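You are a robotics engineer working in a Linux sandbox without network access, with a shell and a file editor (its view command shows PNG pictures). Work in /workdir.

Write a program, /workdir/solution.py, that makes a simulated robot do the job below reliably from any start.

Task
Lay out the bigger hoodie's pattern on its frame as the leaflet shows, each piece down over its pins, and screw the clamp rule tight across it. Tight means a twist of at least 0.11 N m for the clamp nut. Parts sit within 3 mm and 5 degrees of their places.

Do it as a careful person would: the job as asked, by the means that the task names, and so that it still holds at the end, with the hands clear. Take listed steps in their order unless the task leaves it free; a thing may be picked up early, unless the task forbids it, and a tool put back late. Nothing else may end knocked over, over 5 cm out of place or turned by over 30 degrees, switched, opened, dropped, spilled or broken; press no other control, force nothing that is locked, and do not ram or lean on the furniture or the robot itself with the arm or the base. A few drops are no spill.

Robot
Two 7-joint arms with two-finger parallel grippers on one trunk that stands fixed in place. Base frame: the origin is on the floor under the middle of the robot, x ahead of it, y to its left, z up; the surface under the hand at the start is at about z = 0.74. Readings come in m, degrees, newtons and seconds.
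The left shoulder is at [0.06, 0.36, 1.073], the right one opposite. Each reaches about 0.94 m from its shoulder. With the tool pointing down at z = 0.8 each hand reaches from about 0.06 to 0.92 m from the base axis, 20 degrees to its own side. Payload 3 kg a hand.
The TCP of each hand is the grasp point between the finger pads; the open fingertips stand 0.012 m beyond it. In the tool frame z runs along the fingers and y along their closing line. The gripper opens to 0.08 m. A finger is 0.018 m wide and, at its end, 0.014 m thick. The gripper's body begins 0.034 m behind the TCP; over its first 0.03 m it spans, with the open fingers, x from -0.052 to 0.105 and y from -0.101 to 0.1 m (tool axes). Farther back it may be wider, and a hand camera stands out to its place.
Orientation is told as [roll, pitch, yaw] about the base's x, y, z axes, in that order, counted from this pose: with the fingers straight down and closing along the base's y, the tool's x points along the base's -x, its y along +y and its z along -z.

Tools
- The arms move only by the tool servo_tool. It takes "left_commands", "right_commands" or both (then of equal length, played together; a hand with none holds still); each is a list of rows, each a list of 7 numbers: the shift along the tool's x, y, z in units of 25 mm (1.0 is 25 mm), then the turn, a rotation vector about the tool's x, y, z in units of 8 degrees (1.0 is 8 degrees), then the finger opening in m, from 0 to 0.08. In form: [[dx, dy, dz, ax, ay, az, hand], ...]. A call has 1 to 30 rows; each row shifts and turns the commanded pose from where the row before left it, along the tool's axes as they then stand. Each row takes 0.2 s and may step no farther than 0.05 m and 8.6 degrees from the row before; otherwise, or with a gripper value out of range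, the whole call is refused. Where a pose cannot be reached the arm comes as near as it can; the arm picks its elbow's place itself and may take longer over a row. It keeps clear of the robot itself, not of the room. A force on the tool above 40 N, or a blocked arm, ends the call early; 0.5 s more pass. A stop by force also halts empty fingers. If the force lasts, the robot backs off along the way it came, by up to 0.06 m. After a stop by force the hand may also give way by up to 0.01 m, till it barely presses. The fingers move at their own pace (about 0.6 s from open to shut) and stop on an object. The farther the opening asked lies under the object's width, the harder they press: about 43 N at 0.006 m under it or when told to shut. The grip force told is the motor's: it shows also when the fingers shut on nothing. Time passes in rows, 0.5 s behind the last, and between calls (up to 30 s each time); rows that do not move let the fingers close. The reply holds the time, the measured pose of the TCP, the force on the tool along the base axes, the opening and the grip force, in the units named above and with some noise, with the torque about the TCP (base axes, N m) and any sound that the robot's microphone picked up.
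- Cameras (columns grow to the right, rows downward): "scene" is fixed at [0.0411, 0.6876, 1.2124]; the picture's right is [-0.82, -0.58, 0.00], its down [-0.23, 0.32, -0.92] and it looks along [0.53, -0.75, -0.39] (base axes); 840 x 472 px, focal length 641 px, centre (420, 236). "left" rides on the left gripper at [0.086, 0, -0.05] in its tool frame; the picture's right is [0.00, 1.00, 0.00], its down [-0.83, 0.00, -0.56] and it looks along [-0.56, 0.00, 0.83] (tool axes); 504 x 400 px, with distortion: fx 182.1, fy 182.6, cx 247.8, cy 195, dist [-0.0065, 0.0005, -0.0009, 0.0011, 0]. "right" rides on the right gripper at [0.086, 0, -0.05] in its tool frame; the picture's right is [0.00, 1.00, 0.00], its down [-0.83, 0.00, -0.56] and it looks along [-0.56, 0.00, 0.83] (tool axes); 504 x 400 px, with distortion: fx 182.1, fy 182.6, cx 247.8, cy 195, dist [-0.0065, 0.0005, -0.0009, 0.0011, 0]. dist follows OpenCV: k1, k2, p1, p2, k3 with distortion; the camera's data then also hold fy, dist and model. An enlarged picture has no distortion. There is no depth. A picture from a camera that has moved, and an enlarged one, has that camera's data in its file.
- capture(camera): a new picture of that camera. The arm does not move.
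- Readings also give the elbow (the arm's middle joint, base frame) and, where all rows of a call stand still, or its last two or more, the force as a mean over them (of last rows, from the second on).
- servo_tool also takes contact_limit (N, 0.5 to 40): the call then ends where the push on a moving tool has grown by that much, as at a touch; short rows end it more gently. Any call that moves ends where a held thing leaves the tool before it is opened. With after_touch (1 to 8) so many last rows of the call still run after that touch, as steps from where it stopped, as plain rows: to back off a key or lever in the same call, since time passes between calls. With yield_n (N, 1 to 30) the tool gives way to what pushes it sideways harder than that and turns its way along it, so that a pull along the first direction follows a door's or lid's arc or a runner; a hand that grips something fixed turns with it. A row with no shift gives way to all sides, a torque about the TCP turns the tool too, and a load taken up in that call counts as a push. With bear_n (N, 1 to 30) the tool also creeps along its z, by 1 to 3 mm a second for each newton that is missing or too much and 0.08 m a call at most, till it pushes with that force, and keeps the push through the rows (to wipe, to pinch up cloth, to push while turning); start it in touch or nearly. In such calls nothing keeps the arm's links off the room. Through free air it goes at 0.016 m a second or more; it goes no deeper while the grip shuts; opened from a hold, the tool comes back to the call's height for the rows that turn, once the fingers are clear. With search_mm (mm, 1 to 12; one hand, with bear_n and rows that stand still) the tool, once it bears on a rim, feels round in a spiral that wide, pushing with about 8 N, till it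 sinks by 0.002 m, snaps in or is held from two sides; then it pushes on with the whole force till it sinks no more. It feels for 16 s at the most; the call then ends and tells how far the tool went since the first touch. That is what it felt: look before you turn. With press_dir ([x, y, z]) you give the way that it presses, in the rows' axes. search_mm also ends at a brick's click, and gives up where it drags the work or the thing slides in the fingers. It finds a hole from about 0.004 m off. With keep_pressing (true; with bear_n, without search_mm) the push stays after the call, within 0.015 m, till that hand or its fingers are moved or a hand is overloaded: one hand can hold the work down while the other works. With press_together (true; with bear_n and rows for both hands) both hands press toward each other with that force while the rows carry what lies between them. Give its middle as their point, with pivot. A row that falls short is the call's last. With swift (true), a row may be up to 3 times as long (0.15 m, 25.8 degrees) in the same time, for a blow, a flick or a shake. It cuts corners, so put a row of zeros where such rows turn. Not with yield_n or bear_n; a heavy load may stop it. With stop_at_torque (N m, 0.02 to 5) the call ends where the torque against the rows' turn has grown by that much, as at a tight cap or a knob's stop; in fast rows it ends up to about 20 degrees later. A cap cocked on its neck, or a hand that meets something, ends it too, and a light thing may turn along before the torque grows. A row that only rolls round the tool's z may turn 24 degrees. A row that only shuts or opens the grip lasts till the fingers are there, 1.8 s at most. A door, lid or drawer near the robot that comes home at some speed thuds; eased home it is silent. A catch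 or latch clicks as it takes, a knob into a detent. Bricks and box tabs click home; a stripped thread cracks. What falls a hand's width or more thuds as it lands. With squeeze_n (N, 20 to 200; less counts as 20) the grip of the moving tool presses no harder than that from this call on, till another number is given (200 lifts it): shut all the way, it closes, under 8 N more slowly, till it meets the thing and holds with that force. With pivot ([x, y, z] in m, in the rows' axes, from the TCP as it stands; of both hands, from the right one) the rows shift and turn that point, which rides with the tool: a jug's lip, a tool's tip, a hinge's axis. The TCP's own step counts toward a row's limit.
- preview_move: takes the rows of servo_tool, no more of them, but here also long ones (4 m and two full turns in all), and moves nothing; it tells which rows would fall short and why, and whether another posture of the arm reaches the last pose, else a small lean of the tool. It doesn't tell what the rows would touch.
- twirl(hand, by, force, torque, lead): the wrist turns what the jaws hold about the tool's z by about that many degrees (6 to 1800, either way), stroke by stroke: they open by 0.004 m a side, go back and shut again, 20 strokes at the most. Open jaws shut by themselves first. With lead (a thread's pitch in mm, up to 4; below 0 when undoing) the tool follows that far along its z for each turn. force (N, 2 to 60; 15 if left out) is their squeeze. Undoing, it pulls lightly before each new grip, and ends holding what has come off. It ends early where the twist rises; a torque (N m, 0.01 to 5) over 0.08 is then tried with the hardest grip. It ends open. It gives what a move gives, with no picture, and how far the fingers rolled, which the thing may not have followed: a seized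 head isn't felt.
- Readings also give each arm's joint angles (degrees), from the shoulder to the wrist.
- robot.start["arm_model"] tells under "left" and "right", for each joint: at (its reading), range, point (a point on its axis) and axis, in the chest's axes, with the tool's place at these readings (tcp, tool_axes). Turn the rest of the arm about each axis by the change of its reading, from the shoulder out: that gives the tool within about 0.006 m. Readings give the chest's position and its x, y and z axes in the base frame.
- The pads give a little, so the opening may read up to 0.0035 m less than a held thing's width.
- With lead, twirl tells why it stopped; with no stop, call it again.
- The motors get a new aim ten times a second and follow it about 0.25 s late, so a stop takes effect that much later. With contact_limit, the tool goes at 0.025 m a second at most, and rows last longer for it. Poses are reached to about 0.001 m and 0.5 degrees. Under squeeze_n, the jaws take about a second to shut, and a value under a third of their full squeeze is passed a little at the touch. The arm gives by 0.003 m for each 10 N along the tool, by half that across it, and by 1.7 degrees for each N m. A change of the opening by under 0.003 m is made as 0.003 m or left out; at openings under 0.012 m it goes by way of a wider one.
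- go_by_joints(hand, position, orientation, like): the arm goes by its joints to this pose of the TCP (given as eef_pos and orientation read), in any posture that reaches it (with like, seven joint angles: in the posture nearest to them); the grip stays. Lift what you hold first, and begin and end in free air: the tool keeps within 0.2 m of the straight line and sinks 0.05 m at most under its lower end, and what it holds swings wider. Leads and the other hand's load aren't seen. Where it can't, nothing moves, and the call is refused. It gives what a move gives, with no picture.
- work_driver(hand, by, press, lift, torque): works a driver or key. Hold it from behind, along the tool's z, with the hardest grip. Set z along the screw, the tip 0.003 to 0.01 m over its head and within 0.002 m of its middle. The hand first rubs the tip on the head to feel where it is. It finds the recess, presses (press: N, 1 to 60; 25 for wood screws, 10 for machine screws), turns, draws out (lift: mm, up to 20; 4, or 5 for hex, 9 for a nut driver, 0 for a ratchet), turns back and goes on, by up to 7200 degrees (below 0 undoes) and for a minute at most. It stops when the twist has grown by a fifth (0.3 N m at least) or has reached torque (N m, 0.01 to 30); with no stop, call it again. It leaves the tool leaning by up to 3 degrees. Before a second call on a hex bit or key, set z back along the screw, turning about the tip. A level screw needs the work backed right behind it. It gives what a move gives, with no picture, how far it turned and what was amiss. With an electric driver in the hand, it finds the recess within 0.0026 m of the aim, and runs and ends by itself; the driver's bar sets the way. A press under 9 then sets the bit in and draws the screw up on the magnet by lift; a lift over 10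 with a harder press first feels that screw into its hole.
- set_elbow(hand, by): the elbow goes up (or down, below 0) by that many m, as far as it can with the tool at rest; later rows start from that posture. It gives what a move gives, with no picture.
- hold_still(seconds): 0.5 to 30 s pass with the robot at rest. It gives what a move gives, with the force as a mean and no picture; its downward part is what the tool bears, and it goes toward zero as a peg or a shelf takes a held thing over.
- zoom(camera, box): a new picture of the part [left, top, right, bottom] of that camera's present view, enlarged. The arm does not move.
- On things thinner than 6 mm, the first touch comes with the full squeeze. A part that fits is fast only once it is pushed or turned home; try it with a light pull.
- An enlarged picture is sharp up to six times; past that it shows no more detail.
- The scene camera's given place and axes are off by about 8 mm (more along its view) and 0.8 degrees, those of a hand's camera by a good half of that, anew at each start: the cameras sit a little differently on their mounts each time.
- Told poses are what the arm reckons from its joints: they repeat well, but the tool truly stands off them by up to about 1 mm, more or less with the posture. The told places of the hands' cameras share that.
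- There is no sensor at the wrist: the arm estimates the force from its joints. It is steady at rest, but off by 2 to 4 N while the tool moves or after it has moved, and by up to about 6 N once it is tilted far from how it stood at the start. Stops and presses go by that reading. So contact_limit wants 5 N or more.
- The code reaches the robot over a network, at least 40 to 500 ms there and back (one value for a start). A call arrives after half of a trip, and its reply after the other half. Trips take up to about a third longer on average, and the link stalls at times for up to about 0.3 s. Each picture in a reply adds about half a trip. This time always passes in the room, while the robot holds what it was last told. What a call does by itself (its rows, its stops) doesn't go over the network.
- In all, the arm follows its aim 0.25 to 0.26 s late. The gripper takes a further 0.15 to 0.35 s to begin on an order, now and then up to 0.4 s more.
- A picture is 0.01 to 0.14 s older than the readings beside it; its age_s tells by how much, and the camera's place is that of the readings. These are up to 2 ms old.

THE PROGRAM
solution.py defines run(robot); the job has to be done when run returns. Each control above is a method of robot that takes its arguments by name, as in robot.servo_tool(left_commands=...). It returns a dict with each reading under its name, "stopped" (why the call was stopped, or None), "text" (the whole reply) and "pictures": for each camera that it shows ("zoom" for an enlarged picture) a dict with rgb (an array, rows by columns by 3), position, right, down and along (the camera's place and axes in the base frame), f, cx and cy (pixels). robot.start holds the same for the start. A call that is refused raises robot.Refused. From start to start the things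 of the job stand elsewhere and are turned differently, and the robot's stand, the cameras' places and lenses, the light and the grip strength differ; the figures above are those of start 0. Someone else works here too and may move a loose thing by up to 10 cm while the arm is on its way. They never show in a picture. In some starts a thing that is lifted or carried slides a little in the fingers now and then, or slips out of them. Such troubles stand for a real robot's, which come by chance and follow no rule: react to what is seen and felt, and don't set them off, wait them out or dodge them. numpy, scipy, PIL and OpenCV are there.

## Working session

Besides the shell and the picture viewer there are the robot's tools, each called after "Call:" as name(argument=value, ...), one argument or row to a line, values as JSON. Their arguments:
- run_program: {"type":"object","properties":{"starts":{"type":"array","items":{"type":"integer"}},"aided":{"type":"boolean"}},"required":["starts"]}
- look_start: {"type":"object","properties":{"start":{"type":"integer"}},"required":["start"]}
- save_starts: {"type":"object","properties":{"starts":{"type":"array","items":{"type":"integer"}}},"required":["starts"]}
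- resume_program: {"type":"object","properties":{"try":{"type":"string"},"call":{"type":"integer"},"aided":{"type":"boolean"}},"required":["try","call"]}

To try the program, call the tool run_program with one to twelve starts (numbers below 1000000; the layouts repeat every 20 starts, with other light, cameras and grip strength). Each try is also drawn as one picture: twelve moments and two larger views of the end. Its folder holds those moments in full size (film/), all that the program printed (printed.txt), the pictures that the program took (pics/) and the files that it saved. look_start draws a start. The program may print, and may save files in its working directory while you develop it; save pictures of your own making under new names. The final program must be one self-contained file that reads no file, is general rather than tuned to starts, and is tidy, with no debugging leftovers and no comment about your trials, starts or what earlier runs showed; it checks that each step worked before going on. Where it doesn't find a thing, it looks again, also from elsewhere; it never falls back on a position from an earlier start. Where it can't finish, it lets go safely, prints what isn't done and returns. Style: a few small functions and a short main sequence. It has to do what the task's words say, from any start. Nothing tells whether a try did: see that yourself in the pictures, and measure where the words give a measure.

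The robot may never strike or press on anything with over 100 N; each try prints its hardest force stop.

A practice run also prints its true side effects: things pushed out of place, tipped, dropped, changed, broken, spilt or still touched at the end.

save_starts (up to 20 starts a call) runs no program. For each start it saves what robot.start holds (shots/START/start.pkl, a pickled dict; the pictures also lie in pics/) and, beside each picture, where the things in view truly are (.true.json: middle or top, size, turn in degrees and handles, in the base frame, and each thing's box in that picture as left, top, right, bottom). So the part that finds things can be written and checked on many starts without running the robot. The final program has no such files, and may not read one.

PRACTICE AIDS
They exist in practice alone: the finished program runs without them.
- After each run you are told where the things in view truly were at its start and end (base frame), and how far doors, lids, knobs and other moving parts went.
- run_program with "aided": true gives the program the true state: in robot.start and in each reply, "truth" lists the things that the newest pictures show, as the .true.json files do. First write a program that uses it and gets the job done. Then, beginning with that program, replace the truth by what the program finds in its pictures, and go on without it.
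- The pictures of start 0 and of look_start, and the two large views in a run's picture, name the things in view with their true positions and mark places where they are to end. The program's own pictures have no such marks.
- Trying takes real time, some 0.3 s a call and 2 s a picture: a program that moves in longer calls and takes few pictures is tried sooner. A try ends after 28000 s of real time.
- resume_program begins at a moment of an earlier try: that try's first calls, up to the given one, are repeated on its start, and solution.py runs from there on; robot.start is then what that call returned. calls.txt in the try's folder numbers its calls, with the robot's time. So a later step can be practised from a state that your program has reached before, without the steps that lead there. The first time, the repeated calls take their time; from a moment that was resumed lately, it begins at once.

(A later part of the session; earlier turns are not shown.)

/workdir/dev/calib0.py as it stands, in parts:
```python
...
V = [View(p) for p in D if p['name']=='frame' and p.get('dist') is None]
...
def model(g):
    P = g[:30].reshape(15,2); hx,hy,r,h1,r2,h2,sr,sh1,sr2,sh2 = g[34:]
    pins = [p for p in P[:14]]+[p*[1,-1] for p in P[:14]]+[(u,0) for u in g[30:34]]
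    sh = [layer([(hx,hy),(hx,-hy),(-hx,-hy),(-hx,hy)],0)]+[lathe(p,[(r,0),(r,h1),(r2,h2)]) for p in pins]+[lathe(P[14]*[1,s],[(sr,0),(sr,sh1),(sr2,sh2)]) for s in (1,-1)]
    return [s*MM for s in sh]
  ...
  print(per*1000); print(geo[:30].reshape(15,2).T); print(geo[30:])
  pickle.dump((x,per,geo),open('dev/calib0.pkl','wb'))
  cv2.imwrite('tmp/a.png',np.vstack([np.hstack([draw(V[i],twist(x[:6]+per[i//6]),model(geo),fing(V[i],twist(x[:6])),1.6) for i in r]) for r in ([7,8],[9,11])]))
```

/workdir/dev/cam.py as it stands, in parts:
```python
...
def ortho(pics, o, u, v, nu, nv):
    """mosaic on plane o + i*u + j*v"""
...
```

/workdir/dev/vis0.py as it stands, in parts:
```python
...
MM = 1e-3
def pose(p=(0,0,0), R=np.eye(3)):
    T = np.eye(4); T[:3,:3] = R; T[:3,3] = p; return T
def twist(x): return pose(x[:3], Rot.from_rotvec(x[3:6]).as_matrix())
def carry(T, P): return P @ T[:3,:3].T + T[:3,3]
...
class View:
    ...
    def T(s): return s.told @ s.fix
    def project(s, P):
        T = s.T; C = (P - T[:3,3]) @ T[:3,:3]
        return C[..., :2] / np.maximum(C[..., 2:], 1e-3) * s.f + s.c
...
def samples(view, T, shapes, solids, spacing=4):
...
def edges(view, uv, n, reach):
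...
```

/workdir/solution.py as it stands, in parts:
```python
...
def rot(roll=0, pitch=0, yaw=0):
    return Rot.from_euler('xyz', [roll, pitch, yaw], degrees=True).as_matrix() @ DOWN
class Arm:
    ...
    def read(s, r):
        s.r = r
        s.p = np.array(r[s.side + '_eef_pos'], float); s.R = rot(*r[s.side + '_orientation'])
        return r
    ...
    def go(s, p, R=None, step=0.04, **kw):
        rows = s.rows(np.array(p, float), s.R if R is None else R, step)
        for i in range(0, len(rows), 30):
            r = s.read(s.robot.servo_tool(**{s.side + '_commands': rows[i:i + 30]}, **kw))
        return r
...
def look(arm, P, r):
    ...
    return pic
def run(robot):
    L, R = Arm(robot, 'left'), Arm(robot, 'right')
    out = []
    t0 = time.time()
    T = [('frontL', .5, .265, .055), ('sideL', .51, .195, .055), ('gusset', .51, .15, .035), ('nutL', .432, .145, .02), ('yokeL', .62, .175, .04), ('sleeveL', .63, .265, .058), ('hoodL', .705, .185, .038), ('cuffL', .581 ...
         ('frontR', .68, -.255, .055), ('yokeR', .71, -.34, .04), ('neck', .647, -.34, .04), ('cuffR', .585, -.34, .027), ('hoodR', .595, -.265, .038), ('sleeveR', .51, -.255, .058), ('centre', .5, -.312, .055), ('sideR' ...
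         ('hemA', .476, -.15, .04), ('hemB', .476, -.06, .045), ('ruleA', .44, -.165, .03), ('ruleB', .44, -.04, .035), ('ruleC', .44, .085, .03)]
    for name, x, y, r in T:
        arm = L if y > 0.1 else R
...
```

View /workdir/tmp/a.png

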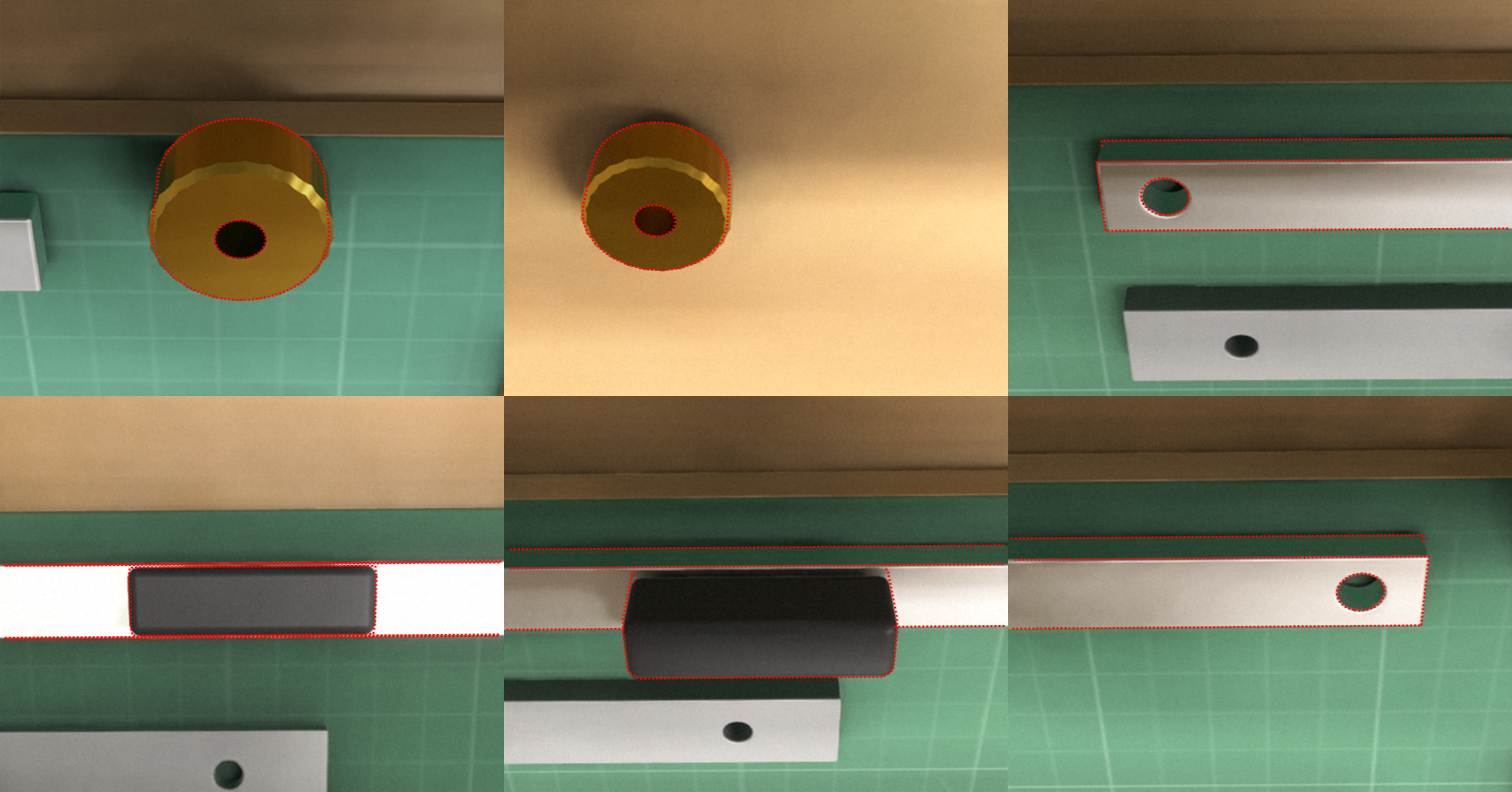

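```bash
cd /workdir
python3 - <<'EOF'
src=open('solution.py').read()
src=src[:src.index('def run(robot)')]
open('dev/head.py','w').write(src)
EOF
cat dev/head.py > solution.py; cat >> solution.py <<'EOF'
def run(robot):
    L, R = Arm(robot, 'left'), Arm(robot, 'right')
    out = []
    def keep(arm, P, r, name):
        arm.go(arm.p); pic = look(arm, P, r); pic['name'] = name; pic['other'] = (R.p, R.R); out.append(pic)
    R.go([0.5, -0.12, 1.0], rot())
    L.go([0.5, 0.25, 1.0], rot()); L.go([0.5, 0.17, 0.98], rot(0, -40, -90)); print(L.r['text'])
    R.go([0.5, -0.02, 0.95], rot())
    keep(L, R.p, 0.03, 'finger side'); keep(L, R.p + [0, 0, 0.04], 0.1, 'hand side')
    R.grip = 0.013; R.go([0.5, -0.0, 0.95], rot(0, 0, 90))
    keep(L, R.p, 0.03, 'finger front'); keep(L, R.p + [0, 0, 0.04], 0.1, 'hand front')
    keep(R, R.p, 0.03, 'own')
    R.go([0.5, -0.2, 1.0], rot()); R.go([0.45, -0.4, 1.0], rot())
    L.go([0.6, 0.3, 0.95], rot(0, -20, -45)); L.go([0.72, 0.3, 0.92], rot(0, -30, -80))
    keep(L, [0.8, 0.14, 0.88], 0.14, 'leaf side')
    L.go([0.6, 0.2, 1.0], rot(0, -20, -30)); keep(L, [0.8, -0.04, 0.88], 0.3, 'leaf a')
    L.go([0.55, 0.0, 0.95], rot(0, -20, 0)); keep(L, [0.8, -0.04, 0.88], 0.3, 'leaf b')
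    L.grip = 0.0
    L.go([0.48, 0.05, 0.85], rot()); L.go([0.475, 0.05, 0.79], rot())
    r = L.go([0.475, 0.05, 0.75], step=0.003, contact_limit=6); print('mat', r['left_eef_pos'], r['stopped'], r['left_ft_force'])
    L.go(L.p + [0, 0, 0.004]); keep(L, [0.52, 0.05, 0.76], 0.06, 'before')
    r = L.go(L.p + [0.03, 0, 0], step=0.003, contact_limit=15); print('push', r['left_eef_pos'], r['stopped'], r['left_ft_force'])
    L.go([0.475, 0.05, L.p[2]]); keep(L, [0.52, 0.05, 0.76], 0.06, 'after')
    L.go([0.475, 0.05, 0.82]); L.go([0.53, 0.09, 0.79])
    r = L.go([0.53, 0.09, 0.76], step=0.003, contact_limit=6); print('board', r['left_eef_pos'], r['stopped'], r['left_ft_force']); print(r['text'])
    L.go([0.53, 0.09, 0.85])
    pickle.dump(out, open('out.pkl', 'wb'))
EOF
```

```text
(no output)
```

Call:
run_program(
  starts=[0],
)

```text
start 0: the program ran to its end; ended at 46 s after 41 calls; force stops 0; side effects: none; picture: runs/006_start0/film.png
truly, at the start (base frame, m): front piece middle [0.5, 0.265, 0.76], turned -86.0 degrees; front piece middle [0.68, -0.255, 0.76], turned -93.0 degrees; yoke piece middle [0.71, -0.34, 0.76], turned -78.0 degrees; yoke piece middle [0.62, 0.175, 0.76], turned -98.0 degrees; side panel middle [0.51, 0.195, 0.76], turned -93.0 degrees; side panel middle [0.464, -0.39, 0.76], turned 142.0 degrees; sleeve piece middle [0.51, -0.255, 0.76], turned -87.0 degrees; sleeve piece middle [0.63, 0.265, 0.76], turned -94.0 degrees; cuff piece middle [0.581, 0.367, 0.751], turned -159.0 degrees; cuff piece middle [0.585, -0.34, 0.76], turned -104.0 degrees; hood half middle [0.705, 0.185, 0.76], turned -75.0 degrees; hood half middle [0.595, -0.265, 0.76], turned -110.0 degrees; centre strip middle [0.5,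 -0.312, 0.76], turned -90.0 degrees; neck insert middle [0.647, -0.34, 0.76], turned -65.0 degrees; hood gusset middle [0.51, 0.15, 0.76], turned -85.0 degrees; hem band middle [0.476, -0.102, 0.76], turned -90.0 degrees
truly, at the end (base frame, m): front piece middle [0.5, 0.265, 0.76], turned -86.0 degrees; front piece middle [0.68, -0.255, 0.76], turned -93.0 degrees; yoke piece middle [0.71, -0.34, 0.76], turned -78.0 degrees; yoke piece middle [0.62, 0.175, 0.76], turned -98.0 degrees; side panel middle [0.51, 0.195, 0.76], turned -93.0 degrees; side panel middle [0.464, -0.39, 0.76], turned 142.0 degrees; sleeve piece middle [0.51, -0.255, 0.76], turned -87.0 degrees; sleeve piece middle [0.63, 0.265, 0.76], turned -94.0 degrees; cuff piece middle [0.581, 0.367, 0.751], turned -159.0 degrees; cuff piece middle [0.585, -0.34, 0.76], turned -104.0 degrees; hood half middle [0.705, 0.185, 0.76], turned -75.0 degrees; hood half middle [0.595, -0.265, 0.76], turned -110.0 degrees; centre strip middle [0.5, -0.312, 0.76], turned -90.0 degrees; neck insert middle [0.647, -0.34, 0.76], turned -65.0 degrees; hood gusset middle [0.51, 0.15, 0.76], turned -85.0 degrees; hem band middle [0.476, -0.102, 0.76], turned -90.0 degrees
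time_s: 5.5
left_eef_pos: [0.5003, 0.1708, 0.9804]
left_orientation: [0.5, -40.1, -90.2]
left_ft_force: [-2.2, 0.3, 1.3]
left_ft_torque: [0.14, -0.2, 0.15]
left_gripper_width: 0.08
left_grip_force: 0.1
left_joint angles: [29.5, -5.4, -15.5, 143.2, 56.3, 46.6, -118.1]
left_elbow: [0.1141, 0.3551, 1.395]
right_eef_pos: [0.4998, -0.1204, 1.0003]
right_orientation: [-0.1, 0.0, 0.0]
right_ft_force: [-1.1, 1.3, -1.9]
right_ft_torque: [-0.15, -0.28, 0.18]
right_gripper_width: 0.08
right_grip_force: 0.0
right_joint angles: [20.4, -2.9, 8.2, 133.1, 0.5, 49.7, 28.3]
right_elbow: [0.118, -0.3258, 1.393]
left joints allow a turn about the tool's z of: [90.0, -230.0]
chest position: [-0.0, 0.0001, 1.0731]
chest axes: [[1.0, -0.0001, 0.0], [0.0001, 1.0, 0.0], [0.0, 0.0, 1.0]]
mat [0.4754, 0.0498, 0.7603] stopped in row 13 (left hand): the force on the tool changed by as much as was asked; the commanded pose now lies on the row's line, as far along as the tool got [-1.4, -1.2, 1.5]
push [0.4986, 0.05, 0.7642] stopped in row 10 (left hand): the force on the tool changed by as much as was asked; the commanded pose now lies on the row's line, as far along as the tool got [-1.2, -1.0, 0.4]
board [0.5301, 0.0894, 0.7743] stopped in row 8 (left hand): the force on the tool changed by as much as was asked; the commanded pose now lies on the row's line, as far along as the tool got [-0.7, -0.3, 0.5]
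time_s: 45.1
left_eef_pos: [0.5301, 0.0894, 0.7743]
left_orientation: [0.1, 0.1, 0.1]
left_ft_force: [-0.7, -0.3, 0.5]
left_ft_torque: [0.02, -0.06, -0.05]
left_gripper_width: 0.0
left_grip_force: 28.4
left_joint angles: [36.7, 30.5, -5.9, 126.9, 7.6, 23.1, 24.7]
left_elbow: [0.2509, 0.229, 1.3031]
right_eef_pos: [0.4509, -0.3994, 1.0004]
right_orientation: [-0.1, -0.1, 0.1]
right_ft_force: [-0.4, 0.7, -1.1]
right_ft_torque: [-0.19, -0.14, 0.04]
right_gripper_width: 0.0134
right_grip_force: 0.1
right_joint angles: [-2.4, -21.5, -3.4, 152.6, -1.8, 48.8, -4.5]
right_elbow: [0.0198, -0.363, 1.3971]
left joints allow a turn about the tool's z of: [280.0, -130.0]
chest position: [-0.0, 0.0001, 1.0731]
chest axes: [[1.0, 0.0, 0.0], [0.0, 1.0, 0.0], [0.0, 0.0, 1.0]]
stopped in row 8 (left hand): the force on the tool changed by as much as was asked; the commanded pose now lies on the row's line, as far along as the tool got
```

```bash
cd /workdir; cp runs/006_start0/out.pkl dev/data1.pkl; python3 -c "
import pickle,cv2,numpy as np
o=pickle.load(open('dev/data1.pkl','rb'))
ims=[]
for p in o:
    im=cv2.resize(p['rgb'][::-1,::-1,::-1],(504,396)); cv2.putText(im,p['name'],(3,14),0,.5,(0,0,255),1); ims.append(im)
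cv2.imwrite('tmp/a.png',np.vstack([np.hstack([ims[i] for i in r]) for r in ([0,1,4],[2,3,5],[7,8,9])]))
"
```

```text
(no output)
```

View /workdir/tmp/a.png

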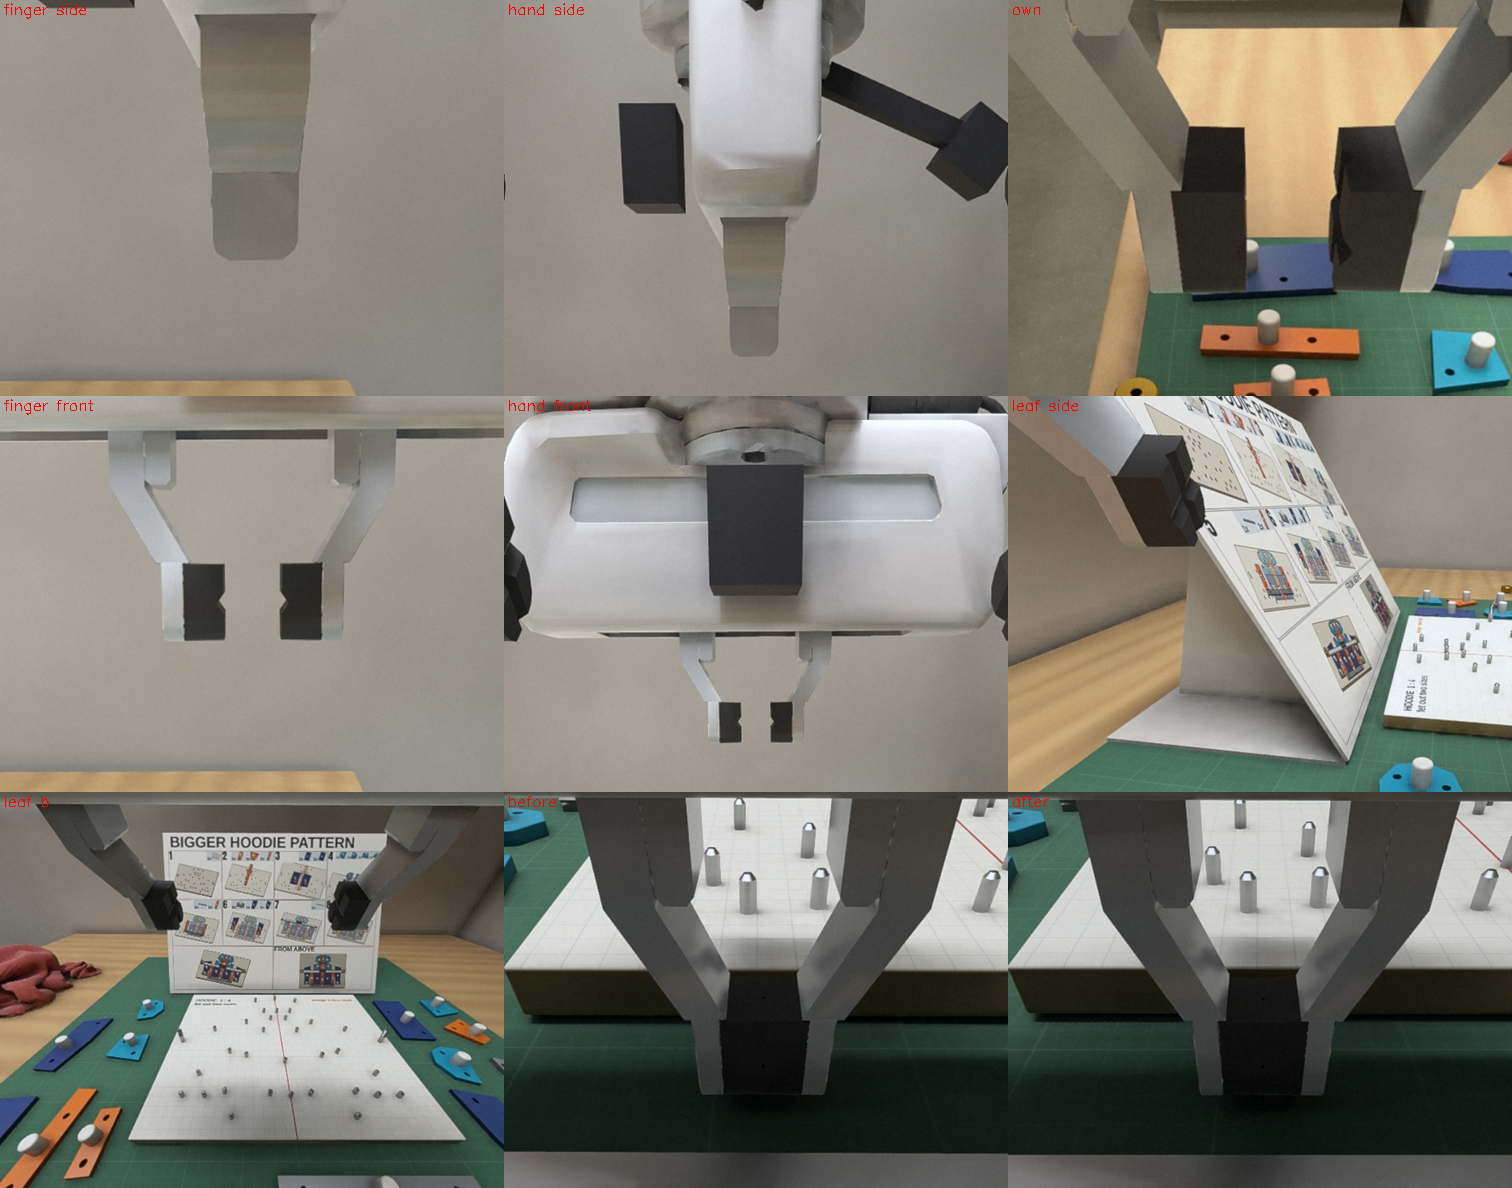

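```bash
cd /workdir; cat > dev/geo2.py <<'EOF'
import sys; sys.path.insert(0,'dev')
from calib0 import *
np.set_printoptions(precision=2,suppress=True,linewidth=170)
x,per,geo=pickle.load(open('dev/calib0.pkl','rb'))
fixes={}
for h,side in enumerate(('right','left')):
    def res(z):
        out=[]
        for k in range(4*h,4*h+4):
            told=V[6*k].told; seen=np.linalg.inv(told)@twist(x[:6]+per[k])
            E=np.linalg.inv(twist(x[:6]+z[6:]*MM))@told@twist(z[:6]*MM)@seen
            out+=[E[:3,3]/MM/.3,Rot.from_matrix(E[:3,:3]).as_rotvec()/MM/1.5]
        return np.concatenate(out+[z[:3]/4,z[3:6]/7,[(z[8]-2.5)/.3]])
    r=least_squares(res,np.zeros(12)); print(side,r.x,'\n',r.fun[:24].reshape(4,6)*[.3,.3,.3,1.5,1.5,1.5]); fixes[side]=twist(r.x[:6]*MM)
pickle.dump(fixes,open('dev/fix0.pkl','wb'))
D1=pickle.load(open('dev/data1.pkl','rb'))
W=[View(p,fixes[p['side']]) for p in D1]
for p in D1[:3]:
    v=View(p); print((np.linalg.inv(pose(p['p'],p['R']))@v.told)[:3].ravel().round(4)*100)
def ray(v,uv):
    h,w=v.rgb.shape[:2]; uv=np.array([w-1,h-1])-np.array([uv[0]%504,uv[1]%396])*[w/504,h/396]
    return v.T[:3,3], v.T[:3,:3]@np.r_[(uv-v.c)/v.f,1]
def onplane(i,uv,ax,val):
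    o,d=ray(W[i],uv); Ti=np.linalg.inv(pose(*D1[i]['other'])); o=carry(Ti,o); d=Ti[:3,:3]@d
    return (o+d*(val*MM-o[ax])/d[ax])/MM
print('side'); 
for uv in [(213,172),(298,172),(213,245),(298,245),(228,260),(284,260),(200,15),(310,15)]: print(uv,onplane(0,uv,1,55))
for uv,y in [((619,103),15),((677,103),15),((625,204),15),((682,204),15),((691,150),100),((820,150),100),((700,202),95),((814,202),95),((927,168),12),((969,199),12),((981,102),12)]: print(uv,onplane(1,uv,1,y))
print('front')
for uv in [(162,563),(164,640),(225,640),(280,640),(343,640),(344,563),(110,485),(396,485),(108,432),(225,602)]: print(uv,onplane(2,uv,0,-9))
for uv,xx in [((707,465),-52),((803,465),-52),((710,585),-52),((801,585),-52),((535,625),-12),((990,625),-12),((1002,450),-20)]: print(uv,onplane(3,uv,0,xx))
def tri(a):
    A=np.zeros((3,3));b=np.zeros(3)
    for i,uv in a:
        o,d=ray(W[i],uv); d/=np.linalg.norm(d); M=np.eye(3)-np.outer(d,d); A+=M;b+=M@o
    return np.linalg.solve(A,b)
bl=tri([(5,(1347,761)),(7,(170,993))]); print('leaf bl',bl/MM)
for i,uv,ax,val in [(7,(163,833),1,bl[1]),(5,(1200,531),1,bl[1]),(7,(378,993),2,bl[2]),(5,(1107,739),2,.752),(5,(1181,692),2,.752)]:
    o,d=ray(W[i],uv); print(uv,(o+d*(val-o[ax])/d[ax])/MM)
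for i in (8,9):
    v=W[i]; T=twist(np.r_[.62,-.04,.7635,0,0,0]); sh=model(geo); z=np.zeros(6)
    for reach in (8,4,2,2):
        S,uv=samples(v,T@twist(z*MM),sh,[]); d,g=edges(v,uv,S[:,4:6],reach); q=uv+d[:,None]*S[:,4:6]; ok=g>.05
        z=least_squares(lambda z:np.r_[((v.project(carry(T@twist(z*MM),S[:,6:]))-q)*S[:,4:6]).sum(1)[ok],z[3:]*3],z,loss='cauchy').x
    print(z)
EOF
python3 dev/geo2.py
```

```text
right [ 5.02  0.06  3.56 -6.39 -4.61  2.68  0.75 -0.58  2.5  -1.07  0.1   3.26] 
 [[ 0.1  -0.17 -0.11  0.53  0.24  0.48]
 [-0.03  0.27 -0.09 -0.3  -1.05  0.2 ]
 [ 0.01 -0.09  0.09 -0.51  0.68 -0.18]
 [-0.08 -0.02  0.1   0.28  0.12 -0.49]]
left [ 1.73 -1.38  2.04  2.9  -2.12 -1.49  1.75  1.35  2.51  3.06  2.06 -0.86] 
 [[ 0.05  0.04 -0.02 -0.11 -0.45  0.14]
 [-0.07  0.02 -0.01  0.25 -0.93 -0.03]
 [ 0.03 -0.03 -0.09 -0.44  0.73 -0.3 ]
 [-0.02 -0.03  0.13  0.3   0.65  0.2 ]]
[ -0.06 -82.63 -56.32   8.65 100.     0.    -0.11   0.07   0.09 -56.32  82.63  -5.01]
[ -0.07 -82.63 -56.32   8.66 100.    -0.01  -0.11   0.07   0.08 -56.32  82.63  -5.01]
[ -0.07 -82.63 -56.32   8.66 100.    -0.01  -0.11   0.07   0.08 -56.32  82.63  -5.01]
side
(213, 172) [-9.29 55.   -6.76]
(298, 172) [ 8.13 55.   -6.73]
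(213, 245) [-9.41 55.    7.97]
(298, 245) [ 8.32 55.    8.  ]
(228, 260) [-6.3  55.   11.06]
(284, 260) [ 5.43 55.   11.08]
(200, 15) [-11.59  55.   -36.7 ]
(310, 15) [ 10.1   55.   -36.66]
(619, 103) [-52.82  15.   -82.61]
(677, 103) [-30.2   15.   -82.57]
(625, 204) [-52.51  15.   -46.15]
(682, 204) [-29.35  15.   -46.11]
(691, 150) [-18.38 100.   -48.94]
(820, 150) [ 16.79 100.   -48.87]
(700, 202) [-16.56  95.   -36.47]
(814, 202) [ 16.05  95.   -36.41]
(927, 168) [ 69.91  12.   -59.79]
(969, 199) [ 88.05  12.   -48.17]
(981, 102) [ 89.29  12.   -83.47]
front
(162, 563) [ -9.   -21.3   -6.64]
(164, 640) [ -9.   -21.3   10.98]
(225, 640) [-9.   -6.85 11.05]
(280, 640) [-9.    6.18 11.12]
(343, 640) [-9.  21.1 11.2]
(344, 563) [-9.   20.99 -6.42]
(110, 485) [ -9.   -32.7  -23.89]
(396, 485) [ -9.    32.52 -23.54]
(108, 432) [ -9.  -32.7 -35.2]
(225, 602) [-9.   -6.75  2.27]
(707, 465) [-52.   -16.27 -82.78]
(803, 465) [-52.    15.45 -82.61]
(710, 585) [-52.   -16.21 -46.44]
(801, 585) [-52.    15.44 -46.27]
(535, 625) [-12.   -92.81 -38.18]
(990, 625) [-12.    98.18 -37.16]
(1002, 450) [-20.    92.9  -97.88]
leaf bl [753.3  172.22 753.93]
(163, 833) [ 910.93  172.22 1015.88]
(1200, 531) [836.45 172.22 902.06]
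(378, 993) [ 752.96 -255.94  753.93]
(1107, 739) [941.88 173.98 752.  ]
(1181, 692) [933.13  87.5  752.  ]
[ 1.36  0.62 -0.01  3.64 -4.47 -0.07]
[ 2.9   0.82 -0.    3.23 -4.69 -5.32]
```

```bash
cd /workdir
cat > dev/seg0.py <<'EOF'
import sys; sys.path.insert(0,'dev')
import pickle,cv2,numpy as np
from cam import *
ims=[]
for s in range(0,20):
    st=pickle.load(open(f'shots/{s}/start.pkl','rb'))
    p=st['pictures']['right' if s%2 else 'left']
    y0=0.1 if s%2 else 0.65
    im=ortho([p],[0.85,y0,0.75],[0,-.002,0],[-.002,0,0],375,290); cv2.putText(im,str(s),(3,14),0,.5,(0,0,255),1); ims.append(im)
cv2.imwrite('tmp/a.png',np.vstack([np.hstack(ims[i:i+4]) for i in range(0,20,4)]))
EOF
python3 dev/seg0.py
```

```text
(no output)
```

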